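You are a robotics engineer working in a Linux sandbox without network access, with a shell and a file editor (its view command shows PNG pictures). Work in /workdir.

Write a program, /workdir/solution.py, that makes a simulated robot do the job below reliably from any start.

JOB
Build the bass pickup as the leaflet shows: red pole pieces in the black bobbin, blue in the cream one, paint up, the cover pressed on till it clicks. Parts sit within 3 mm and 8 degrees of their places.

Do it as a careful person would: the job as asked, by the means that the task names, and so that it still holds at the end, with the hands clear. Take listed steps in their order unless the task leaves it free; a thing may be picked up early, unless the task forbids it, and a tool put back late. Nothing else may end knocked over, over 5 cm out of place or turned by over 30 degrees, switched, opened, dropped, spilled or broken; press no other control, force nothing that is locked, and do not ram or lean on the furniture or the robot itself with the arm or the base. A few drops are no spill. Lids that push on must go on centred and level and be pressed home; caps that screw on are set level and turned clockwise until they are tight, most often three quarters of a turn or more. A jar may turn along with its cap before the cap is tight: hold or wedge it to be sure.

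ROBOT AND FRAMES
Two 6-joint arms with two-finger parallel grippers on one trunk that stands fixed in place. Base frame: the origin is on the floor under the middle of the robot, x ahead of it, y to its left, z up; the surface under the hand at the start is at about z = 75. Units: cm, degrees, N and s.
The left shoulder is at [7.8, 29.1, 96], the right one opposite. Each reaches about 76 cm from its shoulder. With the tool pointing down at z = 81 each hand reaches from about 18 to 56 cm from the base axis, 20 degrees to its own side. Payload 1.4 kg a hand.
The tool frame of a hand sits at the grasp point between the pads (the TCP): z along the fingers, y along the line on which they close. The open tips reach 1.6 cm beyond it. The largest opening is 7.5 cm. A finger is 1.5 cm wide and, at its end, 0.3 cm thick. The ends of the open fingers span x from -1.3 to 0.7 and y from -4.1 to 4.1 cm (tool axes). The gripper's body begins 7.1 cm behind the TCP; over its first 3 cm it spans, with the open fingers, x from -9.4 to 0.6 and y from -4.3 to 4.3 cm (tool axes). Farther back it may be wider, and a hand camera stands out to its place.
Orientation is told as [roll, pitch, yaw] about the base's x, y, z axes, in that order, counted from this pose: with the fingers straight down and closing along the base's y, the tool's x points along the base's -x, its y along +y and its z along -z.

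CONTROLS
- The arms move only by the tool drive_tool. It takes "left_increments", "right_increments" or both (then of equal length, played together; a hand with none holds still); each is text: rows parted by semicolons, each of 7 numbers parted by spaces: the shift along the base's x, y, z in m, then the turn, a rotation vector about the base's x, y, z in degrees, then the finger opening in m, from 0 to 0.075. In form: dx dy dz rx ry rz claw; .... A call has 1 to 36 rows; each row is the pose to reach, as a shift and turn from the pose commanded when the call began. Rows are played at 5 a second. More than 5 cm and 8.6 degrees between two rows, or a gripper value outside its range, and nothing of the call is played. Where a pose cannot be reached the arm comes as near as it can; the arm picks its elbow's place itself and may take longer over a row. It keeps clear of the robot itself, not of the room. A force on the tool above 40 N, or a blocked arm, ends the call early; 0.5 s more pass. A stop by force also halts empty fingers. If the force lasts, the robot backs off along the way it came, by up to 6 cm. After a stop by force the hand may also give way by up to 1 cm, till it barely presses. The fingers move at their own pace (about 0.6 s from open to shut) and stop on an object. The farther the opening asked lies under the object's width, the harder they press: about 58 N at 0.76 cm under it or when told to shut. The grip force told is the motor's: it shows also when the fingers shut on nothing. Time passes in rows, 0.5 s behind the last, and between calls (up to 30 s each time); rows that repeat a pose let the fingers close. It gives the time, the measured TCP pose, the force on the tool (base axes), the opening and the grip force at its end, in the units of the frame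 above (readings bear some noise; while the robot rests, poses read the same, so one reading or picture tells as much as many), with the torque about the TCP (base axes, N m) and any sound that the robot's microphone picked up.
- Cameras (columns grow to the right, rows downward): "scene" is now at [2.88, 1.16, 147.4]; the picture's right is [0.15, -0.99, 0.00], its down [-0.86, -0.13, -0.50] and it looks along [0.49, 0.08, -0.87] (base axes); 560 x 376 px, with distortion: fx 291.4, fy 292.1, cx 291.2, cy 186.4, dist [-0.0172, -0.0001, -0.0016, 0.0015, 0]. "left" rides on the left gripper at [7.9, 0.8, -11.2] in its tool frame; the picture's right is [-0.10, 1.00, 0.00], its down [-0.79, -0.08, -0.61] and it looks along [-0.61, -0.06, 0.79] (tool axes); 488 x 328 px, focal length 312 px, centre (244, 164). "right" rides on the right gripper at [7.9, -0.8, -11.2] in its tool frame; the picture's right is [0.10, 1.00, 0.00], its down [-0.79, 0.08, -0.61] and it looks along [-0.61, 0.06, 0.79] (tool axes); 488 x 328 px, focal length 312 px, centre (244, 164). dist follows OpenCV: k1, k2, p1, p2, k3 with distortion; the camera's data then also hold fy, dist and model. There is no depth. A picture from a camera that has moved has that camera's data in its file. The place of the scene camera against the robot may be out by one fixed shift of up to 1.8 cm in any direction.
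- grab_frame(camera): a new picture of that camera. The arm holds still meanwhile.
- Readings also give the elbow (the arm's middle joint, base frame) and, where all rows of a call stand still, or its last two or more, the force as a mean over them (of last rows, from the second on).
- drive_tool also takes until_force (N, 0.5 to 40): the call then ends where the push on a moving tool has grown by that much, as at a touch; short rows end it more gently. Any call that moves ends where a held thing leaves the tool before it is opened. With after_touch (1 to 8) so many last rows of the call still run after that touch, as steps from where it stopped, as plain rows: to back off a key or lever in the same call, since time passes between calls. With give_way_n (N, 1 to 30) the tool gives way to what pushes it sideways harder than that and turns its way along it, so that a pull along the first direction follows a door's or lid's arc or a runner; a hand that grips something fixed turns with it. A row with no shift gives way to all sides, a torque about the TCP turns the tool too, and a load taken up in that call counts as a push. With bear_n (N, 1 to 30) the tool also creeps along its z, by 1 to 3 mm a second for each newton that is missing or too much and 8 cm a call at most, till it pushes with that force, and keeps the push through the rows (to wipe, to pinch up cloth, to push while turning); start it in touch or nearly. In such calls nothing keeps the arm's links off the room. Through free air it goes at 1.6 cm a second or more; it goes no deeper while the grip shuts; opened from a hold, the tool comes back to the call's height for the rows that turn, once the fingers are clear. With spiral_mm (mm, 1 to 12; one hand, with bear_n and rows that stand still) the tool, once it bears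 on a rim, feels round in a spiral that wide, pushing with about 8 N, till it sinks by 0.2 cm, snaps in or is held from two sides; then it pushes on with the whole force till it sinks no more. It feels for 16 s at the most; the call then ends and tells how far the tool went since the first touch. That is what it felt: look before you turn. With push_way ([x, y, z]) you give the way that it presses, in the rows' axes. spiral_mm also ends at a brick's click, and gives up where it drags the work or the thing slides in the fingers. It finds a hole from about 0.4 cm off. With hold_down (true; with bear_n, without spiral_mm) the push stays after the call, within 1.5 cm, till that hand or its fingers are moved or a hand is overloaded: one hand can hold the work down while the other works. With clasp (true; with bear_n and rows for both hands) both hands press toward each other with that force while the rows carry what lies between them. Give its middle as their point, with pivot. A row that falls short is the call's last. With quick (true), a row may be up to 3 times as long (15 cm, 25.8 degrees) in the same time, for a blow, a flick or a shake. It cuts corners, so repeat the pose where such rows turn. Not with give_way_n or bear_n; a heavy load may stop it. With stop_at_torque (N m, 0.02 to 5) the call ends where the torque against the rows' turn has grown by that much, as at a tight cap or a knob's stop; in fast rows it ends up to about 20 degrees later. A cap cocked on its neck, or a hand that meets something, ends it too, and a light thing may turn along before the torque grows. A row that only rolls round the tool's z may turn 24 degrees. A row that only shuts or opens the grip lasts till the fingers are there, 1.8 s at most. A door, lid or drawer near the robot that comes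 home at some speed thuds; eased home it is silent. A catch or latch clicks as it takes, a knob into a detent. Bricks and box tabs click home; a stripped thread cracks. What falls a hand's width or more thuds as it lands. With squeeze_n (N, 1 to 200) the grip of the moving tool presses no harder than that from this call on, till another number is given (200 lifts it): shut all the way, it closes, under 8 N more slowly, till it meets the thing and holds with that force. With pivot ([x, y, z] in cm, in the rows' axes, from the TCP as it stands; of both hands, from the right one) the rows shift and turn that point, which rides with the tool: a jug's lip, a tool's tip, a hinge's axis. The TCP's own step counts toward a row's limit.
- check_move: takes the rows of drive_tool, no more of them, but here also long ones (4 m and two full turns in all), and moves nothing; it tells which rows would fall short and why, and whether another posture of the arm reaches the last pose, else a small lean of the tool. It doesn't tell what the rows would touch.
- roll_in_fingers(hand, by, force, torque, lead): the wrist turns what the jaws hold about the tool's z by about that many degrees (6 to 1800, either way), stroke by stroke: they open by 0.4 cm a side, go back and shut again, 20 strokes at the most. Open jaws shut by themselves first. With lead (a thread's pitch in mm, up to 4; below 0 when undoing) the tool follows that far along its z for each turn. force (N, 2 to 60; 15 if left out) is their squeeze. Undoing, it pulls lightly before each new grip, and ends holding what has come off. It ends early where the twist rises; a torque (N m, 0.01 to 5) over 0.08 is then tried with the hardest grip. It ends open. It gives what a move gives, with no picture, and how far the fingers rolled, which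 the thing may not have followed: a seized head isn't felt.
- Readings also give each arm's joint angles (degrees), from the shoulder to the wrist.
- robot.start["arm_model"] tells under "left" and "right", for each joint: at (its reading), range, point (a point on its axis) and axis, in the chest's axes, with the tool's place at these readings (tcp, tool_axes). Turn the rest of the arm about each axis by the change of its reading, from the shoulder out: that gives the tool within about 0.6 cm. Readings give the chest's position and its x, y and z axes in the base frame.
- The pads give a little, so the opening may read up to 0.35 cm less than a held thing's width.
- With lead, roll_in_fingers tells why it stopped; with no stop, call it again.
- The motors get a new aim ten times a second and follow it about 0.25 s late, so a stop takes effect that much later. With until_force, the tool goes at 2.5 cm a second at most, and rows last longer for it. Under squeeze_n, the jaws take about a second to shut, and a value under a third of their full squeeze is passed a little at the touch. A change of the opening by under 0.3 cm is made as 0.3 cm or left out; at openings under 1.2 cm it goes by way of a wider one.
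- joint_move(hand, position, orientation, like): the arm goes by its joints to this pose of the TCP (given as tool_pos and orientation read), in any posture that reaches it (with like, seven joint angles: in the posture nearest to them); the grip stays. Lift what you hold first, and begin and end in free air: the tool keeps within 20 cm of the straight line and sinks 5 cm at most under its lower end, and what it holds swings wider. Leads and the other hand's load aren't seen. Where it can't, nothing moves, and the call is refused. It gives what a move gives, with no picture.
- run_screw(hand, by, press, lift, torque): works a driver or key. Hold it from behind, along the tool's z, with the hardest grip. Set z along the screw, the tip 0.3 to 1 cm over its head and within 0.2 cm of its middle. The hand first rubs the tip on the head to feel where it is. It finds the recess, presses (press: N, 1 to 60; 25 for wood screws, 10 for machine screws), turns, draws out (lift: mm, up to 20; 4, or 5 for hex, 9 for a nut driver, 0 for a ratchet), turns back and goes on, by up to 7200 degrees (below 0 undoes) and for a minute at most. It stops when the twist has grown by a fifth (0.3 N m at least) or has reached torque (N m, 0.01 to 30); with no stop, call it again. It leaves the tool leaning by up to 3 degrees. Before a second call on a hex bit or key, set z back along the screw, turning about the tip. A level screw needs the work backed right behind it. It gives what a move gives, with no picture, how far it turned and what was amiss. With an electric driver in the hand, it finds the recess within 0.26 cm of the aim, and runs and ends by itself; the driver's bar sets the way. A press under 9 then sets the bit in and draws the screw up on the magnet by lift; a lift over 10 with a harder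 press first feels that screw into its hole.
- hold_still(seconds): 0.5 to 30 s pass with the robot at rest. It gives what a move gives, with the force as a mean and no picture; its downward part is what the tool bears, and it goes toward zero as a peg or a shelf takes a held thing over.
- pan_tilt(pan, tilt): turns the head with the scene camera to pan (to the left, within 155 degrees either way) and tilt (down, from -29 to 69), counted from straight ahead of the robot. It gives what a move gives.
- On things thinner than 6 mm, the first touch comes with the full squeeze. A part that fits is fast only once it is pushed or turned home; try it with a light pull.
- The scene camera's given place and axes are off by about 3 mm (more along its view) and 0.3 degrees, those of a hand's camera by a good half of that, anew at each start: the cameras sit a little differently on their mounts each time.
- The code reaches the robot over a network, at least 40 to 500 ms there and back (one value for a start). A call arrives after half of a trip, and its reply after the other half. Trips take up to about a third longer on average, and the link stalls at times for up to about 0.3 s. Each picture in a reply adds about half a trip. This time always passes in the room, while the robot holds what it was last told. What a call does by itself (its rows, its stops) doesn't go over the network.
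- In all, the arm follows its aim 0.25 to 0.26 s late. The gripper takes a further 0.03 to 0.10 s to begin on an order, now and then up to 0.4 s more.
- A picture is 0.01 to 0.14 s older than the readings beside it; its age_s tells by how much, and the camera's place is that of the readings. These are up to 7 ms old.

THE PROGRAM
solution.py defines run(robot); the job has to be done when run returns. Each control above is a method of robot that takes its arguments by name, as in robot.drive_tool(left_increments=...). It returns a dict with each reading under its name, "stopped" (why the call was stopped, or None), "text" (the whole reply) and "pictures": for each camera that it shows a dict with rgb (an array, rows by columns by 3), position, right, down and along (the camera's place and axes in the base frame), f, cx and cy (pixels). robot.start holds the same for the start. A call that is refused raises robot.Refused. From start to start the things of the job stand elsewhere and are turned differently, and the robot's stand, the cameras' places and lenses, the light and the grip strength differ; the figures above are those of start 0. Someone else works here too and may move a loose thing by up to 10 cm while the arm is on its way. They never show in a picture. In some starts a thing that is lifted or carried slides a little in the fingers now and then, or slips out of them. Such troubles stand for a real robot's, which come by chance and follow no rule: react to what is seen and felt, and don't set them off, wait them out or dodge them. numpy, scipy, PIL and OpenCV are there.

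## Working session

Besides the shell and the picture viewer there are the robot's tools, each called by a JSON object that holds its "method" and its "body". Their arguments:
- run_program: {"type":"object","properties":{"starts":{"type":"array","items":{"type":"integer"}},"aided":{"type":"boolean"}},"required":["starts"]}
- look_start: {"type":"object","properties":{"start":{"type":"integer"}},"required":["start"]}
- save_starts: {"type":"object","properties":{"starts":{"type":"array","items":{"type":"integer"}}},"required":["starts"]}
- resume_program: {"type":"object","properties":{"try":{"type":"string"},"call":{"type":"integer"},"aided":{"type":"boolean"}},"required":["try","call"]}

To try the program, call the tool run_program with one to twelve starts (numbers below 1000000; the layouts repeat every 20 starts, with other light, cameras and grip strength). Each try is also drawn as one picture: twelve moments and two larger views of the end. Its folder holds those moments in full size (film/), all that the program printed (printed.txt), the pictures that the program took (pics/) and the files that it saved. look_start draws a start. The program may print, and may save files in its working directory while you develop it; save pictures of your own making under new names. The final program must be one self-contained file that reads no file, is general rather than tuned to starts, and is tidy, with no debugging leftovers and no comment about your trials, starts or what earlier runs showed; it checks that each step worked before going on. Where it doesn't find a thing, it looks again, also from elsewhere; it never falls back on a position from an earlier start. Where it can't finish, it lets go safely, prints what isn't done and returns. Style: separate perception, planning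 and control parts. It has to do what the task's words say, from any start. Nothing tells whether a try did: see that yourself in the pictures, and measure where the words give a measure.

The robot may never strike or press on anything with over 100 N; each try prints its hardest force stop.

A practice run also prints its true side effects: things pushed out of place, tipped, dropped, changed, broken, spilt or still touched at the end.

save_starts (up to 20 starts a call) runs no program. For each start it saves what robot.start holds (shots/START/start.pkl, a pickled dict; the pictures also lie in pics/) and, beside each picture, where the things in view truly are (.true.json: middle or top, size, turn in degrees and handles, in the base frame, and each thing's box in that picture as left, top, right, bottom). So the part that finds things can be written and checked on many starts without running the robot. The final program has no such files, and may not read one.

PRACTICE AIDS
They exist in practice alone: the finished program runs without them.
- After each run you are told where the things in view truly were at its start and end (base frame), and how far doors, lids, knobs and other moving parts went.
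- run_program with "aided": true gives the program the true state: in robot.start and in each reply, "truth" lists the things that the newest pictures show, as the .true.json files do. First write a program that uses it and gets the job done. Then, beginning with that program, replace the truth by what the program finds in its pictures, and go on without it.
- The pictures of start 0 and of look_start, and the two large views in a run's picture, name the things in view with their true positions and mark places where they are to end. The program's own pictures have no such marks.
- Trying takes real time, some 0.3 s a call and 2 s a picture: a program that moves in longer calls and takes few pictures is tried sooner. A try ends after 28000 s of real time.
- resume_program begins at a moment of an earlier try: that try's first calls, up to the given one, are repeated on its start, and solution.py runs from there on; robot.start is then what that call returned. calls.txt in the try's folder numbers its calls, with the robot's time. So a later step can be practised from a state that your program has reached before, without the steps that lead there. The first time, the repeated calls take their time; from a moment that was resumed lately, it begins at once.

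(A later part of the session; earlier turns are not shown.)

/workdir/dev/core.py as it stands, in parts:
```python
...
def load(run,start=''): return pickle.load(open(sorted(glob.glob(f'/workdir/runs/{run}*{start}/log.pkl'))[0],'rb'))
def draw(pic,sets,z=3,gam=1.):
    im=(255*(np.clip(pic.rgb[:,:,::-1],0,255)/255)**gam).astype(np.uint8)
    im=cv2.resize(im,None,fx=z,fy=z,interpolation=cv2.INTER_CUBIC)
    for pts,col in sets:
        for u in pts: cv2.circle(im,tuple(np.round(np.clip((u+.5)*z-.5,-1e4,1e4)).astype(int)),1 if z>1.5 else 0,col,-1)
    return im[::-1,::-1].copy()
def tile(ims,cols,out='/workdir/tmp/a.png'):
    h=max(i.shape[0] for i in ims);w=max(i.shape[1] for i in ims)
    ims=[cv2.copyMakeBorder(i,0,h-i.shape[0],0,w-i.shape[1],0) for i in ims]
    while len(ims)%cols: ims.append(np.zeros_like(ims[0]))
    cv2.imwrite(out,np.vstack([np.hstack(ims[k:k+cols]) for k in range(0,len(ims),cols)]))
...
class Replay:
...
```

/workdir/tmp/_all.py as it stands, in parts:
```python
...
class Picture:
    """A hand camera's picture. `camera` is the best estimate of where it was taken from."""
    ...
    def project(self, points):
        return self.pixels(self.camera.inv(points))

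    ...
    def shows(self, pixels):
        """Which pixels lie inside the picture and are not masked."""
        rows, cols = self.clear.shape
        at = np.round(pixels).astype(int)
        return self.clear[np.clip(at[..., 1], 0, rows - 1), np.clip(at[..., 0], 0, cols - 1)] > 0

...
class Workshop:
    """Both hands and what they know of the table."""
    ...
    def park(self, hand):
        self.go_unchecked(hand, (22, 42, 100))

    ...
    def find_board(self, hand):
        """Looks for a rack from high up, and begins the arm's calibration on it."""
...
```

{"method": "run_program", "body": {"starts": [6,8,9,11,12,14,17,18,19], "aided": true}}

```text
start 6: the program ran to its end; ended at 70 s after 44 calls; force stops 0; side effects: none; picture: runs/016_start6/film.png
truly, at the start (base frame, cm): wound bobbin middle [44.4, 20.2, 76.6], turned -172.0 degrees; pole piece middle [52.3, 26.5, 77.0], turned 173.0 degrees; pole piece middle [32.9, 18.5, 76.1], turned 111.0 degrees; pole piece middle [35.9, 26.8, 77.0], turned 56.0 degrees; pole piece middle [49.6, 9.9, 77.0], turned -72.0 degrees; wound bobbin middle [42.0, 33.7, 75.6], turned 170.0 degrees; pole piece middle [47.1, -24.5, 75.5], turned -179.0 degrees; pole piece middle [35.1, -25.3, 76.1], turned -46.0 degrees; pole piece middle [32.5, -14.9, 76.1], turned 113.0 degrees; pole piece middle [34.6, -21.7, 77.0], turned 144.0 degrees; pickup cover middle [48.2, -13.5, 77.0], turned -90.0 degrees; pickup baseplate middle [44.2, 3.0, 76.9], turned -90.0 degrees; pickup work board middle [44.2, 3.0, 75.9], turned -90.0 degrees; paper roll middle [62.5, 20.5, 77.8], turned 180.0 degrees; staple strip middle [63.0, 29.0, 75.5], turned -90.0 degrees; pickup leaflet middle [64.7, -6.6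, 88.1], turned -91.0 degrees
truly, at the end (base frame, cm): wound bobbin middle [44.4, 20.2, 76.6], turned -172.0 degrees; pole piece middle [52.3, 26.5, 77.0], turned 173.0 degrees; pole piece middle [35.9, 26.8, 77.0], turned 56.0 degrees; pole piece middle [49.6, 9.9, 77.0], turned -72.0 degrees; wound bobbin middle [42.0, 33.7, 75.6], turned 170.0 degrees; pole piece middle [35.1, -25.3, 76.1], turned -46.0 degrees; pole piece middle [32.5, -14.9, 76.1], turned 113.0 degrees; pole piece middle [34.6, -21.7, 77.0], turned 144.0 degrees; pickup cover middle [48.2, -13.5, 77.0], turned -90.0 degrees
[4] found [43.42  3.98 75.86] [-0.15 -0.07  0.22]
6:286/319 8:230/245 10:152/154 12:38/40 14:169/173 16:260/276 18:242/253 20:266/302 22:82/102 [23] [42.41  3.56 76.18  0.01]
[25] found [43.25  4.52 76.18] [ 0.03 -0.02  0.22]
27:300/315 29:214/244 31:146/155 33:32/46 35:162/168 37:264/281 39:261/293 41:286/314 43:98/102 [44] [43.35  4.53 76.03  0.04]

start 8: the program ran to its end; ended at 76 s after 48 calls; force stops 0; side effects: none; picture: runs/016_start8/film.png
truly, at the start (base frame, cm): wound bobbin middle [38.0, 24.8, 75.6], turned 136.0 degrees; pole piece middle [35.8, 9.1, 77.0], turned -45.0 degrees; pole piece middle [36.5, 14.5, 77.0], turned 158.0 degrees; pole piece middle [51.2, 18.0, 77.0], turned -87.0 degrees; pole piece middle [32.5, -1.8, 76.1], turned 125.0 degrees; wound bobbin middle [46.1, 13.4, 76.6], turned 59.0 degrees; pole piece middle [38.4, -18.1, 77.0], turned -90.0 degrees; pole piece middle [40.0, -30.5, 77.0], turned 65.0 degrees; pole piece middle [55.8, -25.0, 75.5], turned 91.0 degrees; pole piece middle [36.7, -32.1, 77.0], turned 115.0 degrees; pickup cover middle [48.2, -23.5, 77.0], turned -90.0 degrees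; pickup baseplate middle [44.2, -7.0, 76.9], turned -90.0 degrees; pickup work board middle [44.2, -7.0, 75.9], turned -90.0 degrees; pickup leaflet middle [65.0, -16.0, 88.1], turned -90.0 degrees; paper roll middle [62.5, 10.5, 77.8], turned 180.0 degrees; staple strip middle [63.0, 19.0, 75.5], turned -90.0 degrees
truly, at the end (base frame, cm): wound bobbin middle [38.0, 24.8, 75.6], turned 136.0 degrees; pole piece middle [35.8, 9.1, 77.0], turned -45.0 degrees; pole piece middle [36.5, 14.5, 77.0], turned 158.0 degrees; pole piece middle [51.2, 18.0, 77.0], turned -87.0 degrees; pole piece middle [32.5, -1.8, 76.1], turned 125.0 degrees; wound bobbin middle [46.1, 13.4, 76.6], turned 59.0 degrees; pole piece middle [38.4, -18.1, 77.0], turned -90.0 degrees; pole piece middle [40.0, -30.5, 77.0], turned 65.0 degrees; pole piece middle [55.8, -25.0, 75.5], turned 91.0 degrees; pole piece middle [36.7, -32.1, 77.0], turned 115.0 degrees; pickup cover middle [48.2, -23.5, 77.0], turned -90.0 degrees
truly, parts that move: adding machine zero key slides from 0 (shut) to 3 (open) mm: -0 at the start, -0 to -0 on the way, -0 at the end; adding machine one key slides from 0 (shut) to 3 (open) mm: -0 at the start, -0 to -0 on the way, -0 at the end
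[8] found [44.43 -7.26 76.01] [ 0.09 -0.02 -0.02]
10:284/325 12:208/237 14:150/154 16:33/33 18:153/167 20:266/284 22:228/234 24:284/300 26:80/101 [27] [43.99 -7.35 75.96 -0.02]
[29] found [44.39 -6.97 75.95] [ 0.09 -0.03  0.15]
31:281/329 33:213/246 35:132/151 37:30/32 39:159/189 41:219/276 43:193/260 45:261/314 47:96/101 [48] [44.49 -6.92 75.95  0.  ]

start 9: the program ran to its end; ended at 64 s after 44 calls; force stops 0; side effects: none; picture: runs/016_start9/film.png
truly, at the start (base frame, cm): wound bobbin middle [35.8, 13.3, 76.6], turned -129.0 degrees; pole piece middle [25.3, 22.2, 77.0], turned -101.0 degrees; pole piece middle [45.9, 19.6, 76.1], turned 129.0 degrees; pole piece middle [26.2, 26.5, 76.1], turned 167.0 degrees; pole piece middle [24.5, 6.0, 77.0], turned -141.0 degrees; wound bobbin middle [33.0, 25.1, 76.4], turned 106.0 degrees; pole piece middle [22.1, -2.2, 76.1], turned -177.0 degrees; pole piece middle [39.5, -27.8, 77.0], turned -24.0 degrees; pole piece middle [22.3, -13.5, 75.5], turned -91.0 degrees; pole piece middle [30.3, -31.8, 76.1], turned -1.0 degrees; pickup cover middle [38.2, -18.5, 77.0], turned -90.0 degrees; pickup baseplate middle [34.2, -2.0, 76.9], turned -90.0 degrees; pickup work board middle [34.2, -2.0, 75.9], turned -90.0 degrees; pickup leaflet middle [54.9, -12.7, 88.1], turned -88.0 degrees; paper roll middle [52.5, 15.5, 77.8], turned 180.0 degrees; staple strip middle [53.0, 24.0, 75.5], turned -90.0 degrees
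truly, at the end (base frame, cm): wound bobbin middle [35.8, 13.3, 76.6], turned -129.0 degrees; pole piece middle [25.3, 22.2, 77.0], turned -101.0 degrees; pole piece middle [45.9, 19.6, 76.1], turned 129.0 degrees; pole piece middle [26.2, 26.5, 76.1], turned 167.0 degrees; pole piece middle [24.5, 6.0, 77.0], turned -141.0 degrees; wound bobbin middle [33.0, 25.1, 76.4], turned 106.0 degrees; pole piece middle [22.1, -2.2, 76.1], turned -177.0 degrees; pole piece middle [22.3, -13.5, 75.5], turned -91.0 degrees; pole piece middle [30.3, -31.8, 76.1], turned -1.0 degrees; pickup cover middle [38.2, -18.5, 77.0], turned -90.0 degrees; label cassette middle [57.0, 47.0, 77.4], turned -90.0 degrees; letter middle [56.8, -50.0, 75.2], turned -178.0 degrees; letter middle [56.8, -50.0, 75.1], turned 180.0 degrees; pencil middle [59.0, 39.7, 75.3], turned -90.0 degrees; pencil middle [59.0, 37.3, 75.3], turned -90.0 degrees; pencil middle [59.0, 34.9, 75.3], turned -90.0 degrees
truly, parts that move: adding machine total key slides from 0 (shut) to 3 (open) mm: -0 at the start, -0 to -0 on the way, -0 at the end; adding machine zero key slides from 0 (shut) to 3 (open) mm: -0 at the start, -0 to -0 on the way, -0 at the end
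[4] found [34.18 -2.69 76.16] [ 0.11 -0.02 -0.13]
6:265/320 8:223/248 10:148/159 12:46/52 14:155/169 16:240/271 18:217/246 20:255/293 22:74/101 [23] [33.21 -1.98 75.99 -0.  ]
[25] found [34.09 -1.37 76.05] [ 0.08 -0.06 -0.15]
27:304/323 29:220/240 31:153/159 33:35/44 35:144/157 37:250/270 39:223/246 41:275/306 43:96/101 [44] [34.22 -1.37 76.02  0.03]

start 11: the program ran to its end; ended at 64 s after 44 calls; force stops 0; side effects: none; picture: runs/016_start11/film.png
truly, at the start (base frame, cm): wound bobbin middle [35.5, 23.4, 76.6], turned -15.0 degrees; pole piece middle [31.8, 32.3, 76.1], turned -90.0 degrees; pole piece middle [36.7, 27.7, 77.0], turned -170.0 degrees; pole piece middle [23.2, 12.5, 76.1], turned 98.0 degrees; wound bobbin middle [45.7, 19.5, 76.2], turned -94.0 degrees; pole piece middle [24.1, -6.3, 77.0], turned -75.0 degrees; pole piece middle [44.6, -19.1, 77.0], turned 69.0 degrees; pole piece middle [22.8, -18.5, 76.1], turned -167.0 degrees; pole piece middle [22.6, -14.7, 75.5], turned 90.0 degrees; pickup cover middle [31.4, -27.0, 76.6], turned -27.0 degrees; pickup baseplate middle [34.2, 3.0, 76.9], turned -90.0 degrees; pickup work board middle [34.2, 3.0, 75.9], turned -90.0 degrees; paper roll middle [52.5, 20.5, 77.8], turned 180.0 degrees; pickup leaflet middle [56.0, -8.7, 88.1], turned -90.0 degrees; staple strip middle [53.0, 29.0, 75.5], turned -90.0 degrees; pencil middle [59.0, 37.5, 75.3], turned -90.0 degrees
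truly, at the end (base frame, cm): wound bobbin middle [35.5, 23.4, 76.6], turned -15.0 degrees; pole piece middle [31.8, 32.3, 76.1], turned -90.0 degrees; pole piece middle [36.7, 27.7, 77.0], turned -170.0 degrees; pole piece middle [23.9, 22.7, 77.0], turned -132.0 degrees; wound bobbin middle [45.7, 19.5, 76.2], turned -94.0 degrees; pole piece middle [24.1, -6.3, 77.0], turned -75.0 degrees; pole piece middle [44.6, -19.1, 77.0], turned 69.0 degrees; pole piece middle [22.8, -18.5, 76.1], turned -167.0 degrees; pole piece middle [22.6, -14.7, 75.5], turned 90.0 degrees; pickup cover middle [31.4, -27.0, 76.6], turned -27.0 degrees; staple strip middle [53.0, 29.0, 75.5], turned -90.0 degrees; letter middle [56.8, -45.0, 75.2], turned -178.0 degrees; letter middle [56.8, -45.0, 75.1], turned 180.0 degrees; label cassette middle [57.0, 52.0, 77.4], turned -90.0 degrees; paper roll middle [52.5, 20.5, 77.8], turned 180.0 degrees; pencil middle [59.0, 42.3, 75.3], turned -90.0 degrees
truly, parts that move: adding machine total key slides from 0 (shut) to 3 (open) mm: -0 at the start, -0 to -0 on the way, -0 at the end; adding machine zero key slides from 0 (shut) to 3 (open) mm: -0 at the start, -0 to -0 on the way, -0 at the end; adding machine one key slides from 0 (shut) to 3 (open) mm: -0 at the start, -0 to -0 on the way, -0 at the end
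[4] found [34.77  3.1  76.06] [ 0.05 -0.12 -0.16]
6:303/322 8:236/246 10:153/156 12:33/40 14:152/165 16:256/270 18:236/246 20:260/291 22:73/101 [23] [35.04  3.15 75.9   0.  ]
[25] found [34.89  3.01 75.92] [-0.12  0.04  0.11]
27:286/322 29:218/244 31:157/160 33:39/45 35:123/157 37:234/265 39:228/252 41:279/306 43:97/101 [44] [34.78  2.78 75.87 -0.01]

start 12: the program ran to its end; ended at 62 s after 44 calls; force stops 0; side effects: none; picture: runs/016_start12/film.png
truly, at the start (base frame, cm): wound bobbin middle [46.4, 24.2, 76.1], turned 96.0 degrees; pole piece middle [23.9, 24.3, 77.0], turned -81.0 degrees; pole piece middle [34.2, 32.9, 76.1], turned 130.0 degrees; pole piece middle [27.2, 27.0, 77.0], turned -16.0 degrees; pole piece middle [27.0, 9.7, 77.0], turned -144.0 degrees; wound bobbin middle [27.3, 36.0, 75.6], turned 57.0 degrees; pole piece middle [25.2, -21.2, 77.0], turned 164.0 degrees; pole piece middle [22.6, -0.7, 76.1], turned 49.0 degrees; pole piece middle [43.4, -21.5, 77.0], turned -20.0 degrees; pole piece middle [44.4, 0.0, 77.0], turned 175.0 degrees; pickup cover middle [34.2, -26.7, 76.6], turned -97.0 degrees; pickup baseplate middle [34.2, 3.0, 76.9], turned -90.0 degrees; pickup work board middle [34.2, 3.0, 75.9], turned -90.0 degrees; paper roll middle [52.5, 20.5, 77.8], turned 180.0 degrees; pickup leaflet middle [55.7, -10.5, 88.1], turned -93.0 degrees; staple strip middle [53.0, 29.0, 75.5], turned -90.0 degrees
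truly, at the end (base frame, cm): wound bobbin middle [46.4, 24.2, 76.1], turned 96.0 degrees; pole piece middle [23.9, 24.3, 77.0], turned -81.0 degrees; pole piece middle [34.2, 32.9, 76.1], turned 130.0 degrees; pole piece middle [27.2, 27.0, 77.0], turned -16.0 degrees; pole piece middle [27.0, 9.7, 77.0], turned -144.0 degrees; wound bobbin middle [27.3, 36.0, 75.6], turned 57.0 degrees; pole piece middle [25.2, -21.2, 77.0], turned 164.0 degrees; pole piece middle [22.6, -0.7, 76.1], turned 49.0 degrees; pole piece middle [43.4, -21.5, 77.0], turned -20.0 degrees; pole piece middle [44.4, 0.0, 77.0], turned 175.0 degrees; pickup cover middle [34.2, -26.7, 76.6], turned -97.0 degrees; staple strip middle [53.0, 29.0, 75.5], turned -90.0 degrees; paper roll middle [52.5, 20.5, 77.8], turned 180.0 degrees; label cassette middle [57.0, 52.0, 77.4], turned -90.0 degrees; letter middle [56.8, -45.0, 75.2], turned -178.0 degrees; letter middle [56.8, -45.0, 75.1], turned 180.0 degrees
truly, parts that move: adding machine zero key slides from 0 (shut) to 3 (open) mm: -0 at the start, -0 to -0 on the way, -0 at the end; adding machine one key slides from 0 (shut) to 3 (open) mm: -0 at the start, -0 to -0 on the way, -0 at the end
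[4] found [33.88  2.27 76.02] [-0.01  0.11  0.24]
6:276/320 8:227/251 10:147/161 12:46/53 14:153/166 16:242/271 18:222/260 20:294/316 22:81/101 [23] [32.45  3.1  75.95 -0.  ]
[25] found [33.34  3.8  76.  ] [-0.08 -0.17  0.08]
27:274/319 29:214/244 31:150/158 33:36/43 35:125/154 37:230/263 39:222/250 41:280/308 43:90/102 [44] [33.51  3.77 75.84  0.04]

start 14: the program ran to its end; ended at 61 s after 44 calls; force stops 0; side effects: none; picture: runs/016_start14/film.png
truly, at the start (base frame, cm): wound bobbin middle [42.8, 15.2, 76.6], turned -13.0 degrees; pole piece middle [25.8, 12.6, 77.0], turned -144.0 degrees; pole piece middle [28.3, 27.0, 76.1], turned 100.0 degrees; pole piece middle [41.0, 22.7, 77.0], turned -158.0 degrees; pole piece middle [25.1, -0.7, 77.0], turned 117.0 degrees; wound bobbin middle [35.0, 14.5, 76.6], turned -90.0 degrees; pole piece middle [31.9, -29.2, 75.5], turned 176.0 degrees; pole piece middle [23.9, -17.9, 77.0], turned -85.0 degrees; pole piece middle [22.5, -26.3, 75.5], turned -90.0 degrees; pole piece middle [31.3, -32.5, 76.1], turned 55.0 degrees; pickup cover middle [38.2, -18.5, 77.0], turned -90.0 degrees; pickup baseplate middle [34.2, -2.0, 76.9], turned -90.0 degrees; pickup work board middle [34.2, -2.0, 75.9], turned -90.0 degrees; paper roll middle [52.5, 15.5, 77.8], turned 180.0 degrees; pickup leaflet middle [55.7, -11.4, 88.1], turned -90.0 degrees; staple strip middle [53.0, 24.0, 75.5], turned -90.0 degrees
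truly, at the end (base frame, cm): wound bobbin middle [42.8, 15.2, 76.6], turned -13.0 degrees; pole piece middle [25.8, 12.6, 77.0], turned -144.0 degrees; pole piece middle [28.3, 27.0, 76.1], turned 100.0 degrees; pole piece middle [41.0, 22.7, 77.0], turned -158.0 degrees; pole piece middle [25.1, -0.7, 77.0], turned 117.0 degrees; wound bobbin middle [35.0, 14.5, 76.6], turned -90.0 degrees; pole piece middle [31.9, -29.2, 75.5], turned 176.0 degrees; pole piece middle [23.9, -17.9, 77.0], turned -85.0 degrees; pole piece middle [22.5, -26.3, 75.5], turned -90.0 degrees; pole piece middle [31.3, -32.5, 76.1], turned 55.0 degrees; pickup cover middle [38.2, -18.5, 77.0], turned -90.0 degrees; label cassette middle [57.0, 47.0, 77.4], turned -90.0 degrees; staple strip middle [53.0, 24.0, 75.5], turned -90.0 degrees; letter middle [56.8, -50.0, 75.2], turned -178.0 degrees; letter middle [56.8, -50.0, 75.1], turned 180.0 degrees; pencil middle [59.0, 39.7, 75.3], turned -90.0 degrees
truly, parts that move: adding machine total key slides from 0 (shut) to 3 (open) mm: -0 at the start, -0 to -0 on the way, -0 at the end; adding machine zero key slides from 0 (shut) to 3 (open) mm: -0 at the start, -0 to -0 on the way, -0 at the end
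[4] found [34.33 -2.85 76.13] [ 0.21  0.12 -0.05]
6:283/334 8:220/250 10:146/158 12:36/42 14:146/161 16:250/278 18:222/252 20:269/305 22:72/101 [23] [32.52 -2.24 75.9  -0.02]
[25] found [33.75 -1.37 75.96] [ 0.1  -0.01  0.09]
27:301/323 29:230/247 31:152/158 33:38/45 35:134/155 37:256/275 39:227/256 41:282/311 43:97/101 [44] [34.06 -1.24 75.95  0.03]

start 17: the program ran to its end; ended at 58 s after 44 calls; force stops 0; side effects: none; picture: runs/016_start17/film.png
truly, at the start (base frame, cm): wound bobbin middle [41.8, 29.1, 75.6], turned -41.0 degrees; pole piece middle [57.2, 10.2, 76.1], turned 51.0 degrees; pole piece middle [53.2, 17.0, 77.0], turned -133.0 degrees; pole piece middle [34.7, 7.9, 77.0], turned 22.0 degrees; pole piece middle [50.6, -5.6, 77.0], turned 123.0 degrees; wound bobbin middle [46.6, 10.2, 76.6], turned 25.0 degrees; pole piece middle [46.8, -34.1, 75.5], turned -180.0 degrees; pole piece middle [43.9, -36.1, 76.1], turned 110.0 degrees; pole piece middle [33.2, -19.7, 76.1], turned 35.0 degrees; pole piece middle [34.3, -35.5, 76.1], turned -142.0 degrees; pickup cover middle [48.2, -23.5, 77.0], turned -90.0 degrees; pickup baseplate middle [44.2, -7.0, 76.9], turned -90.0 degrees; pickup work board middle [44.2, -7.0, 75.9], turned -90.0 degrees; pickup leaflet middle [65.0, -16.0, 88.1], turned -90.0 degrees
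truly, at the end (base frame, cm): wound bobbin middle [41.8, 29.1, 75.6], turned -41.0 degrees; pole piece middle [57.2, 10.2, 76.1], turned 51.0 degrees; pole piece middle [53.2, 17.0, 77.0], turned -133.0 degrees; pole piece middle [34.7, 7.9, 77.0], turned 22.0 degrees; pole piece middle [50.6, -5.6, 77.0], turned 123.0 degrees; wound bobbin middle [46.6, 10.2, 76.6], turned 25.0 degrees; pole piece middle [46.8, -34.1, 75.5], turned -180.0 degrees; pole piece middle [43.9, -36.1, 76.1], turned 110.0 degrees; pole piece middle [33.2, -19.7, 76.1], turned 35.0 degrees; pole piece middle [34.3, -35.5, 76.1], turned -142.0 degrees; pickup cover middle [48.2, -23.5, 77.0], turned -90.0 degrees
truly, parts that move: adding machine total key slides from 0 (shut) to 3 (open) mm: -0 at the start, -0 to -0 on the way, -0 at the end; adding machine zero key slides from 0 (shut) to 3 (open) mm: -0 at the start, -0 to -0 on the way, -0 at the end
[4] found [44.04 -6.14 76.07] [0.13 0.17 0.15]
6:387/421 8:208/229 10:152/155 12:31/33 14:172/179 16:274/279 18:279/283 20:291/314 22:86/103 [23] [44.34 -6.52 76.1  -0.01]
[25] found [44.82 -6.07 76.12] [ 0.06 -0.01  0.13]
27:286/335 29:216/247 31:135/149 33:33/33 35:143/162 37:248/287 39:201/258 41:262/305 43:100/102 [44] [45.02 -6.13 75.89  0.01]

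start 18: the program ran to its end; ended at 63 s after 44 calls; force stops 0; side effects: none; picture: runs/016_start18/film.png
truly, at the start (base frame, cm): wound bobbin middle [40.5, 10.8, 76.6], turned 11.0 degrees; pole piece middle [53.1, 7.0, 76.1], turned 108.0 degrees; pole piece middle [51.8, 14.9, 76.1], turned -92.0 degrees; pole piece middle [27.7, 17.6, 76.1], turned -135.0 degrees; pole piece middle [38.1, 2.6, 77.0], turned -4.0 degrees; wound bobbin middle [39.8, 19.5, 76.4], turned -166.0 degrees; pole piece middle [27.5, -33.1, 76.1], turned 155.0 degrees; pole piece middle [27.1, -29.3, 76.1], turned 39.0 degrees; pole piece middle [27.3, -23.3, 76.1], turned 26.0 degrees; pole piece middle [29.9, -34.6, 76.1], turned -12.0 degrees; pickup cover middle [43.2, -23.5, 77.0], turned -90.0 degrees; pickup baseplate middle [39.2, -7.0, 76.9], turned -90.0 degrees; pickup work board middle [39.2, -7.0, 75.9], turned -90.0 degrees; pickup leaflet middle [59.4, -15.0, 88.1], turned -90.0 degrees; label cassette middle [62.0, 42.0, 77.4], turned -90.0 degrees; parcel middle [59.2, 62.0, 78.5], turned -90.0 degrees
truly, at the end (base frame, cm): wound bobbin middle [40.5, 10.8, 76.6], turned 11.0 degrees; pole piece middle [53.1, 7.0, 76.1], turned 108.0 degrees; pole piece middle [51.8, 14.9, 76.1], turned -92.0 degrees; pole piece middle [27.7, 17.6, 76.1], turned -135.0 degrees; pole piece middle [38.1, 2.6, 77.0], turned -4.0 degrees; wound bobbin middle [39.8, 19.5, 76.4], turned -166.0 degrees; pole piece middle [27.5, -33.1, 76.1], turned 155.0 degrees; pole piece middle [27.1, -29.3, 76.1], turned 39.0 degrees; pole piece middle [27.3, -23.3, 76.1], turned 26.0 degrees; pole piece middle [29.9, -34.6, 76.1], turned -12.0 degrees; pickup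 cover middle [43.2, -23.5, 77.0], turned -90.0 degrees; pickup baseplate middle [39.2, -7.0, 76.9], turned -90.0 degrees; pickup work board middle [39.2, -7.0, 75.9], turned -90.0 degrees
truly, parts that move: adding machine plus key slides from 0 (shut) to 3 (open) mm: -0 at the start, -0 to -0 on the way, -0 at the end; adding machine seven key slides from 0 (shut) to 3 (open) mm: -0 at the start, -0 to -0 on the way, -0 at the end
[4] found [38.53 -6.74 75.93] [-0.08 -0.02  0.22]
6:285/323 8:222/241 10:156/157 12:38/40 14:164/180 16:251/275 18:245/260 20:281/312 22:84/102 [23] [38.26 -6.41 76.    0.01]
[25] found [38.22 -6.45 75.94] [-0.05 -0.23  0.04]
27:299/322 29:222/248 31:145/154 33:32/35 35:132/158 37:255/266 39:216/249 41:282/311 43:100/101 [44] [37.94 -6.68 76.05  0.01]

start 19: the program ran to its end; ended at 65 s after 44 calls; force stops 0; side effects: none; picture: runs/016_start19/film.png
truly, at the start (base frame, cm): wound bobbin middle [49.5, 26.3, 76.6], turned 75.0 degrees; pole piece middle [37.4, 27.3, 77.0], turned -142.0 degrees; pole piece middle [48.0, 33.1, 77.0], turned -24.0 degrees; pole piece middle [31.8, 37.8, 76.1], turned -131.0 degrees; pole piece middle [35.7, 21.8, 77.0], turned 65.0 degrees; wound bobbin middle [38.9, 36.5, 76.2], turned -117.0 degrees; pole piece middle [29.4, 8.4, 77.0], turned -153.0 degrees; pole piece middle [32.0, -19.0, 76.1], turned 57.0 degrees; pole piece middle [27.6, 4.5, 75.5], turned 92.0 degrees; pole piece middle [47.0, 7.5, 77.0], turned 117.0 degrees; pickup cover middle [43.2, -8.5, 77.0], turned -90.0 degrees; pickup baseplate middle [39.2, 8.0, 76.9], turned -90.0 degrees; pickup work board middle [39.2, 8.0, 75.9], turned -90.0 degrees; pickup leaflet middle [60.6, -1.2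, 88.1], turned -88.0 degrees; paper roll middle [57.5, 25.5, 77.8], turned 180.0 degrees; staple strip middle [58.0, 34.0, 75.5], turned -90.0 degrees
truly, at the end (base frame, cm): wound bobbin middle [49.5, 26.3, 76.6], turned 75.0 degrees; pole piece middle [37.4, 27.3, 77.0], turned -142.0 degrees; pole piece middle [48.0, 33.1, 77.0], turned -24.0 degrees; pole piece middle [31.8, 37.8, 76.1], turned -131.0 degrees; pole piece middle [35.7, 21.8, 77.0], turned 65.0 degrees; wound bobbin middle [38.9, 36.5, 76.2], turned -117.0 degrees; pole piece middle [29.4, 8.4, 77.0], turned -153.0 degrees; pole piece middle [32.0, -19.0, 76.1], turned 57.0 degrees; pole piece middle [27.6, 4.5, 75.5], turned 92.0 degrees; pole piece middle [47.0, 7.5, 77.0], turned 117.0 degrees; pickup cover middle [43.2, -8.5, 77.0], turned -90.0 degrees; wad of receipts middle [43.0, -72.0, 75.4], turned -76.0 degrees; tax form middle [33.5, -77.0, 75.6], its own corners [[17.1, -71.0, 73.5], [23.6, -91.6, 75.1], [50.1, -83.0, 75.8], [43.4, -62.4, 75.8]], 100% lying open; staple strip middle [58.0, 34.0, 75.5], turned -90.0 degrees; pickup baseplate middle [39.2, 8.0, 76.9], turned -90.0 degrees; paper roll middle [57.5, 25.5, 77.8], turned 180.0 degrees
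truly, parts that move: adding machine zero key slides from 0 (shut) to 3 (open) mm: -0 at the start, -0 to -0 on the way, -0 at the end; adding machine one key slides from 0 (shut) to 3 (open) mm: -0 at the start, -0 to -0 on the way, -0 at the end
[4] found [39.01  7.74 75.98] [0.19 0.16 0.01]
6:282/327 8:220/247 10:144/152 12:32/46 14:147/164 16:254/276 18:242/258 20:263/312 22:70/101 [23] [38.71  7.85 75.92 -0.01]
[25] found [39.35  8.67 76.  ] [0.22 0.01 0.1 ]
27:308/346 29:194/245 31:153/161 33:35/38 35:147/184 37:255/283 39:280/301 41:291/314 43:98/101 [44] [39.45  8.74 75.97  0.02]
```

```bash
cd /workdir && cat > dev/surv.py <<'E'
# cached survey data: pictures with cameras, truth in board frame
import sys; sys.path.insert(0,'/workdir/dev')
import core
from core import *
import os,json
RUNS=[d.split('/')[-1] for d in sorted(glob.glob('/workdir/runs/01[56]_start*'))]
def truth_of(run):
    st,LOG,N=pickle.load(open(f'/workdir/runs/{run}/log.pkl','rb'))
    T=N[-1][1][1];b=np.array([t['centre'] for t in T if t['name']=='pickup baseplate'][0]);b[2]=76
    return [(t['name'],np.array(t['centre'])-b,t) for t in T if t['name'] in('pole piece','wound bobbin','pickup cover')]
def survey(run):
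    f=f'/workdir/tmp/sv_{run}.pkl'
    if not os.path.exists(f):
        R=Replay(run);W=Workshop(R);out=[]
        for h in W.hands: W.park(h)
        for h in W.hands:
            W.find_board(h);P=W.survey(h);W.park(h)
            out+=[(h.side,p.rgb.astype(np.uint8),p.camera.R,p.camera.p,p.clear,p.focal,p.centre) for p in P]
        pickle.dump(out,open(f,'wb'))
    pics=[]
    for side,rgb,R,p,clear,f,c in pickle.load(open(f,'rb')):
        P=Picture(dict(rgb=rgb,f=f,cx=c[0]+.5,cy=c[1]+.5,right=R[:,0],down=R[:,1],along=R[:,2],position=p));P.clear=clear;P.side=side;pics.append(P)
    return pics
if __name__=='__main__':
    for r in RUNS: t=time.time();print(r,len(survey(r)),len(truth_of(r)),round(time.time()-t,1))
    print(truth_of(RUNS[1])[:2])
E
python3 dev/surv.py; cat > tmp/s1.py <<'E'
import sys; sys.path.insert(0,'/workdir/dev')
from surv import *
P=survey([r for r in RUNS if r.endswith('start'+sys.argv[1])][0])
tile([cv2.resize(draw(p,[],z=1),None,fx=.8,fy=.8,interpolation=cv2.INTER_AREA) for p in P],4)
E
python3 tmp/s1.py 11
```

```text
015_start0 18 11 2.1
015_start1 18 11 2.1
015_start2 18 11 1.9
015_start3 18 11 2.0
015_start4 18 11 2.0
015_start5 18 11 2.0
016_start11 18 11 1.9
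016_start12 18 11 1.9
016_start14 18 11 1.9
016_start17 18 11 2.1
016_start18 18 11 2.0
016_start19 18 11 2.1
016_start6 18 11 2.0
016_start8 18 11 2.2
016_start9 18 11 2.0
[('wound bobbin', array([-4.8, 28.4,  0.3]), {'name': 'wound bobbin', 'centre': [44.4, 26.4, 76.3], 'size': [9.2, 2.3, 1.2], 'yaw': -98.0, 'tilt': 8, 'foot_top_z': [75.0, 77.5]}), ('pole piece', array([ 2. , 28.3,  0.1]), {'name': 'pole piece', 'centre': [51.2, 26.3, 76.1], 'size': [1.0, 1.0, 2.1], 'yaw': -39.0, 'tilt': 0, 'foot_top_z': [75.0, 77.1]})]
```

View /workdir/tmp/a.png

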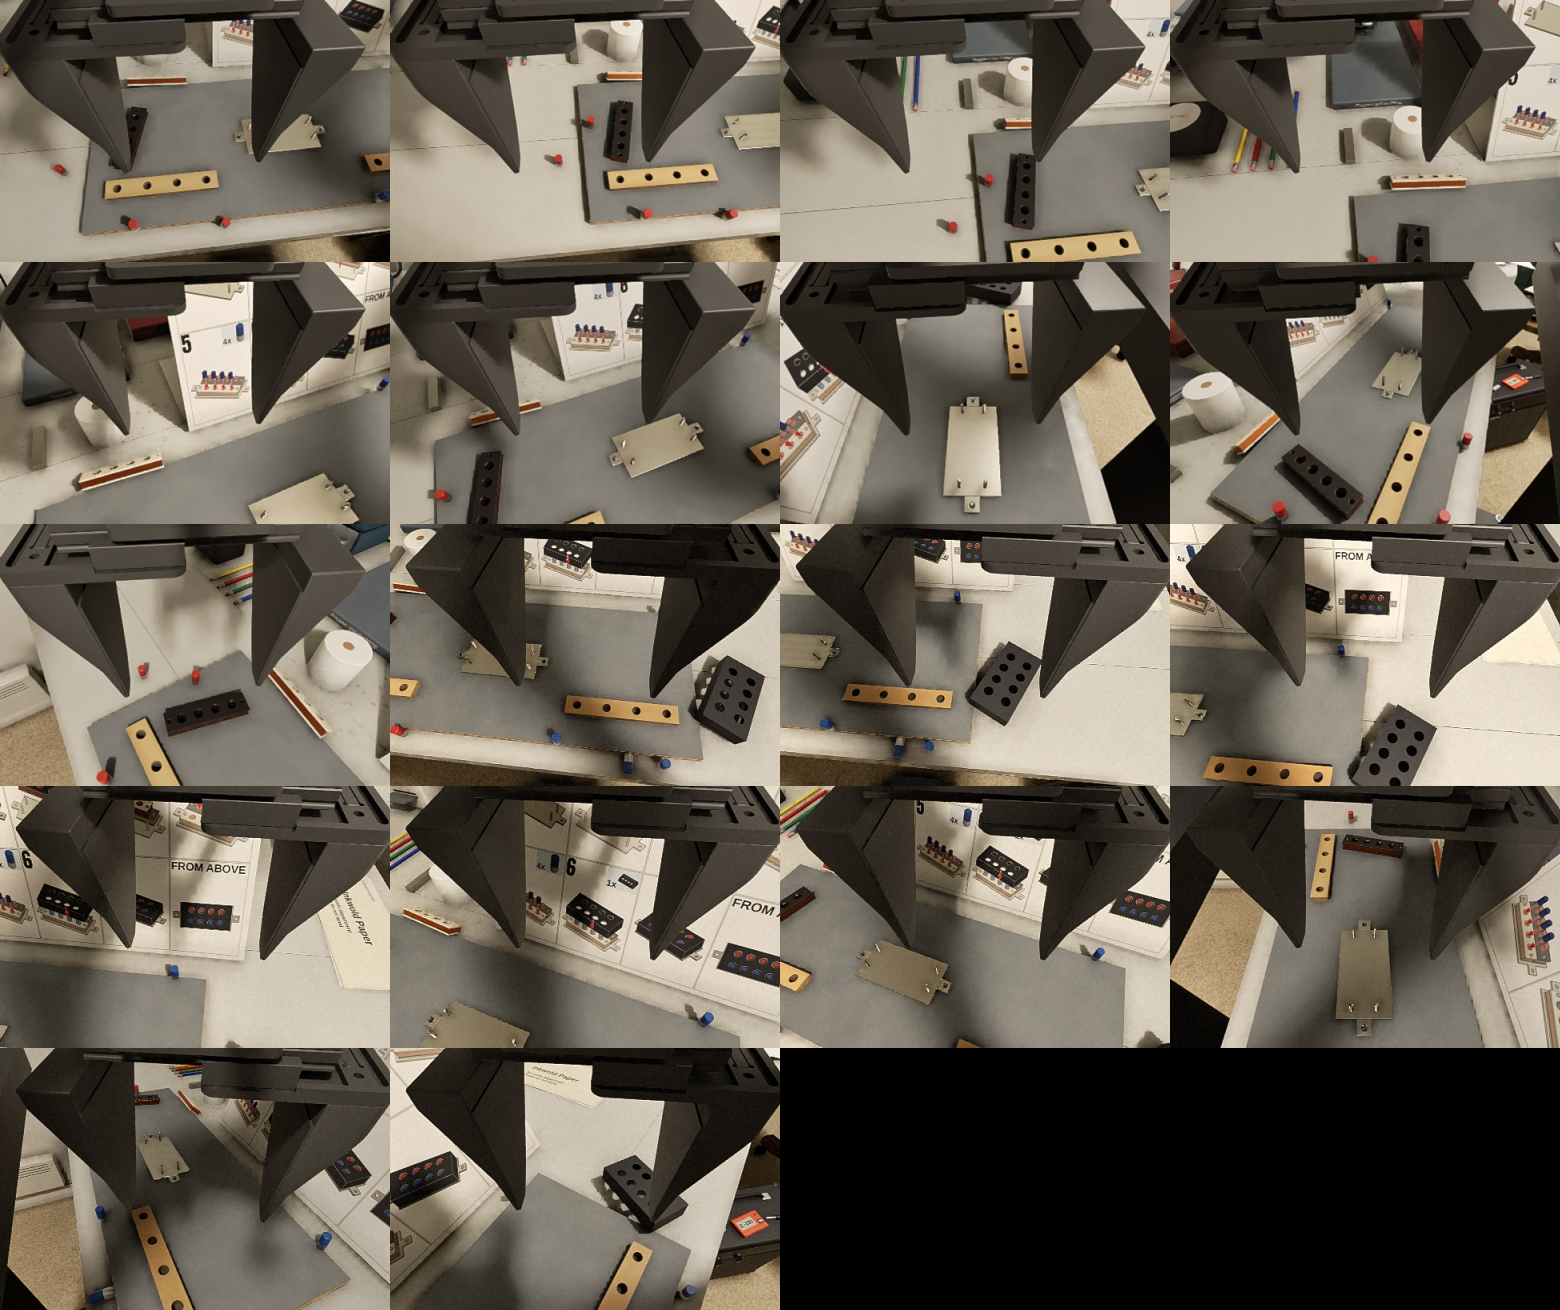

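```bash
cd /workdir && cat > tmp/s2.py <<'E'
import sys; sys.path.insert(0,'/workdir/dev')
from surv import *
rows=[]
for r in RUNS:
    P=survey(r);T=truth_of(r);row=[]
    for want in ('pole piece','wound bobbin','pickup cover'):
        n=0
        for name,c,t in T:
            if name!=want or (want=='pole piece' and n>=7): continue
            best=[(np.linalg.norm(p.camera.p-c),i) for i,p in enumerate(P) if p.shows(p.project(c+np.array([[0,0,0],[1,1,0],[-1,-1,0],[1,-1,0],[-1,1,0]]))).all()]
            p=P[min(best)[1]];u=p.project(c);s=44 if want=='pole piece' else 132
            im=cv2.getRectSubPix(np.clip(p.balanced,0,255).astype(np.uint8)[:,:,::-1].copy(),(s,s),tuple(u.astype(float)))[::-1,::-1]
            row.append(cv2.resize(im,(110,110),interpolation=cv2.INTER_CUBIC));n+=1
    rows+=row
tile(rows,10)
E
python3 tmp/s2.py
```

```text
(no output)
```

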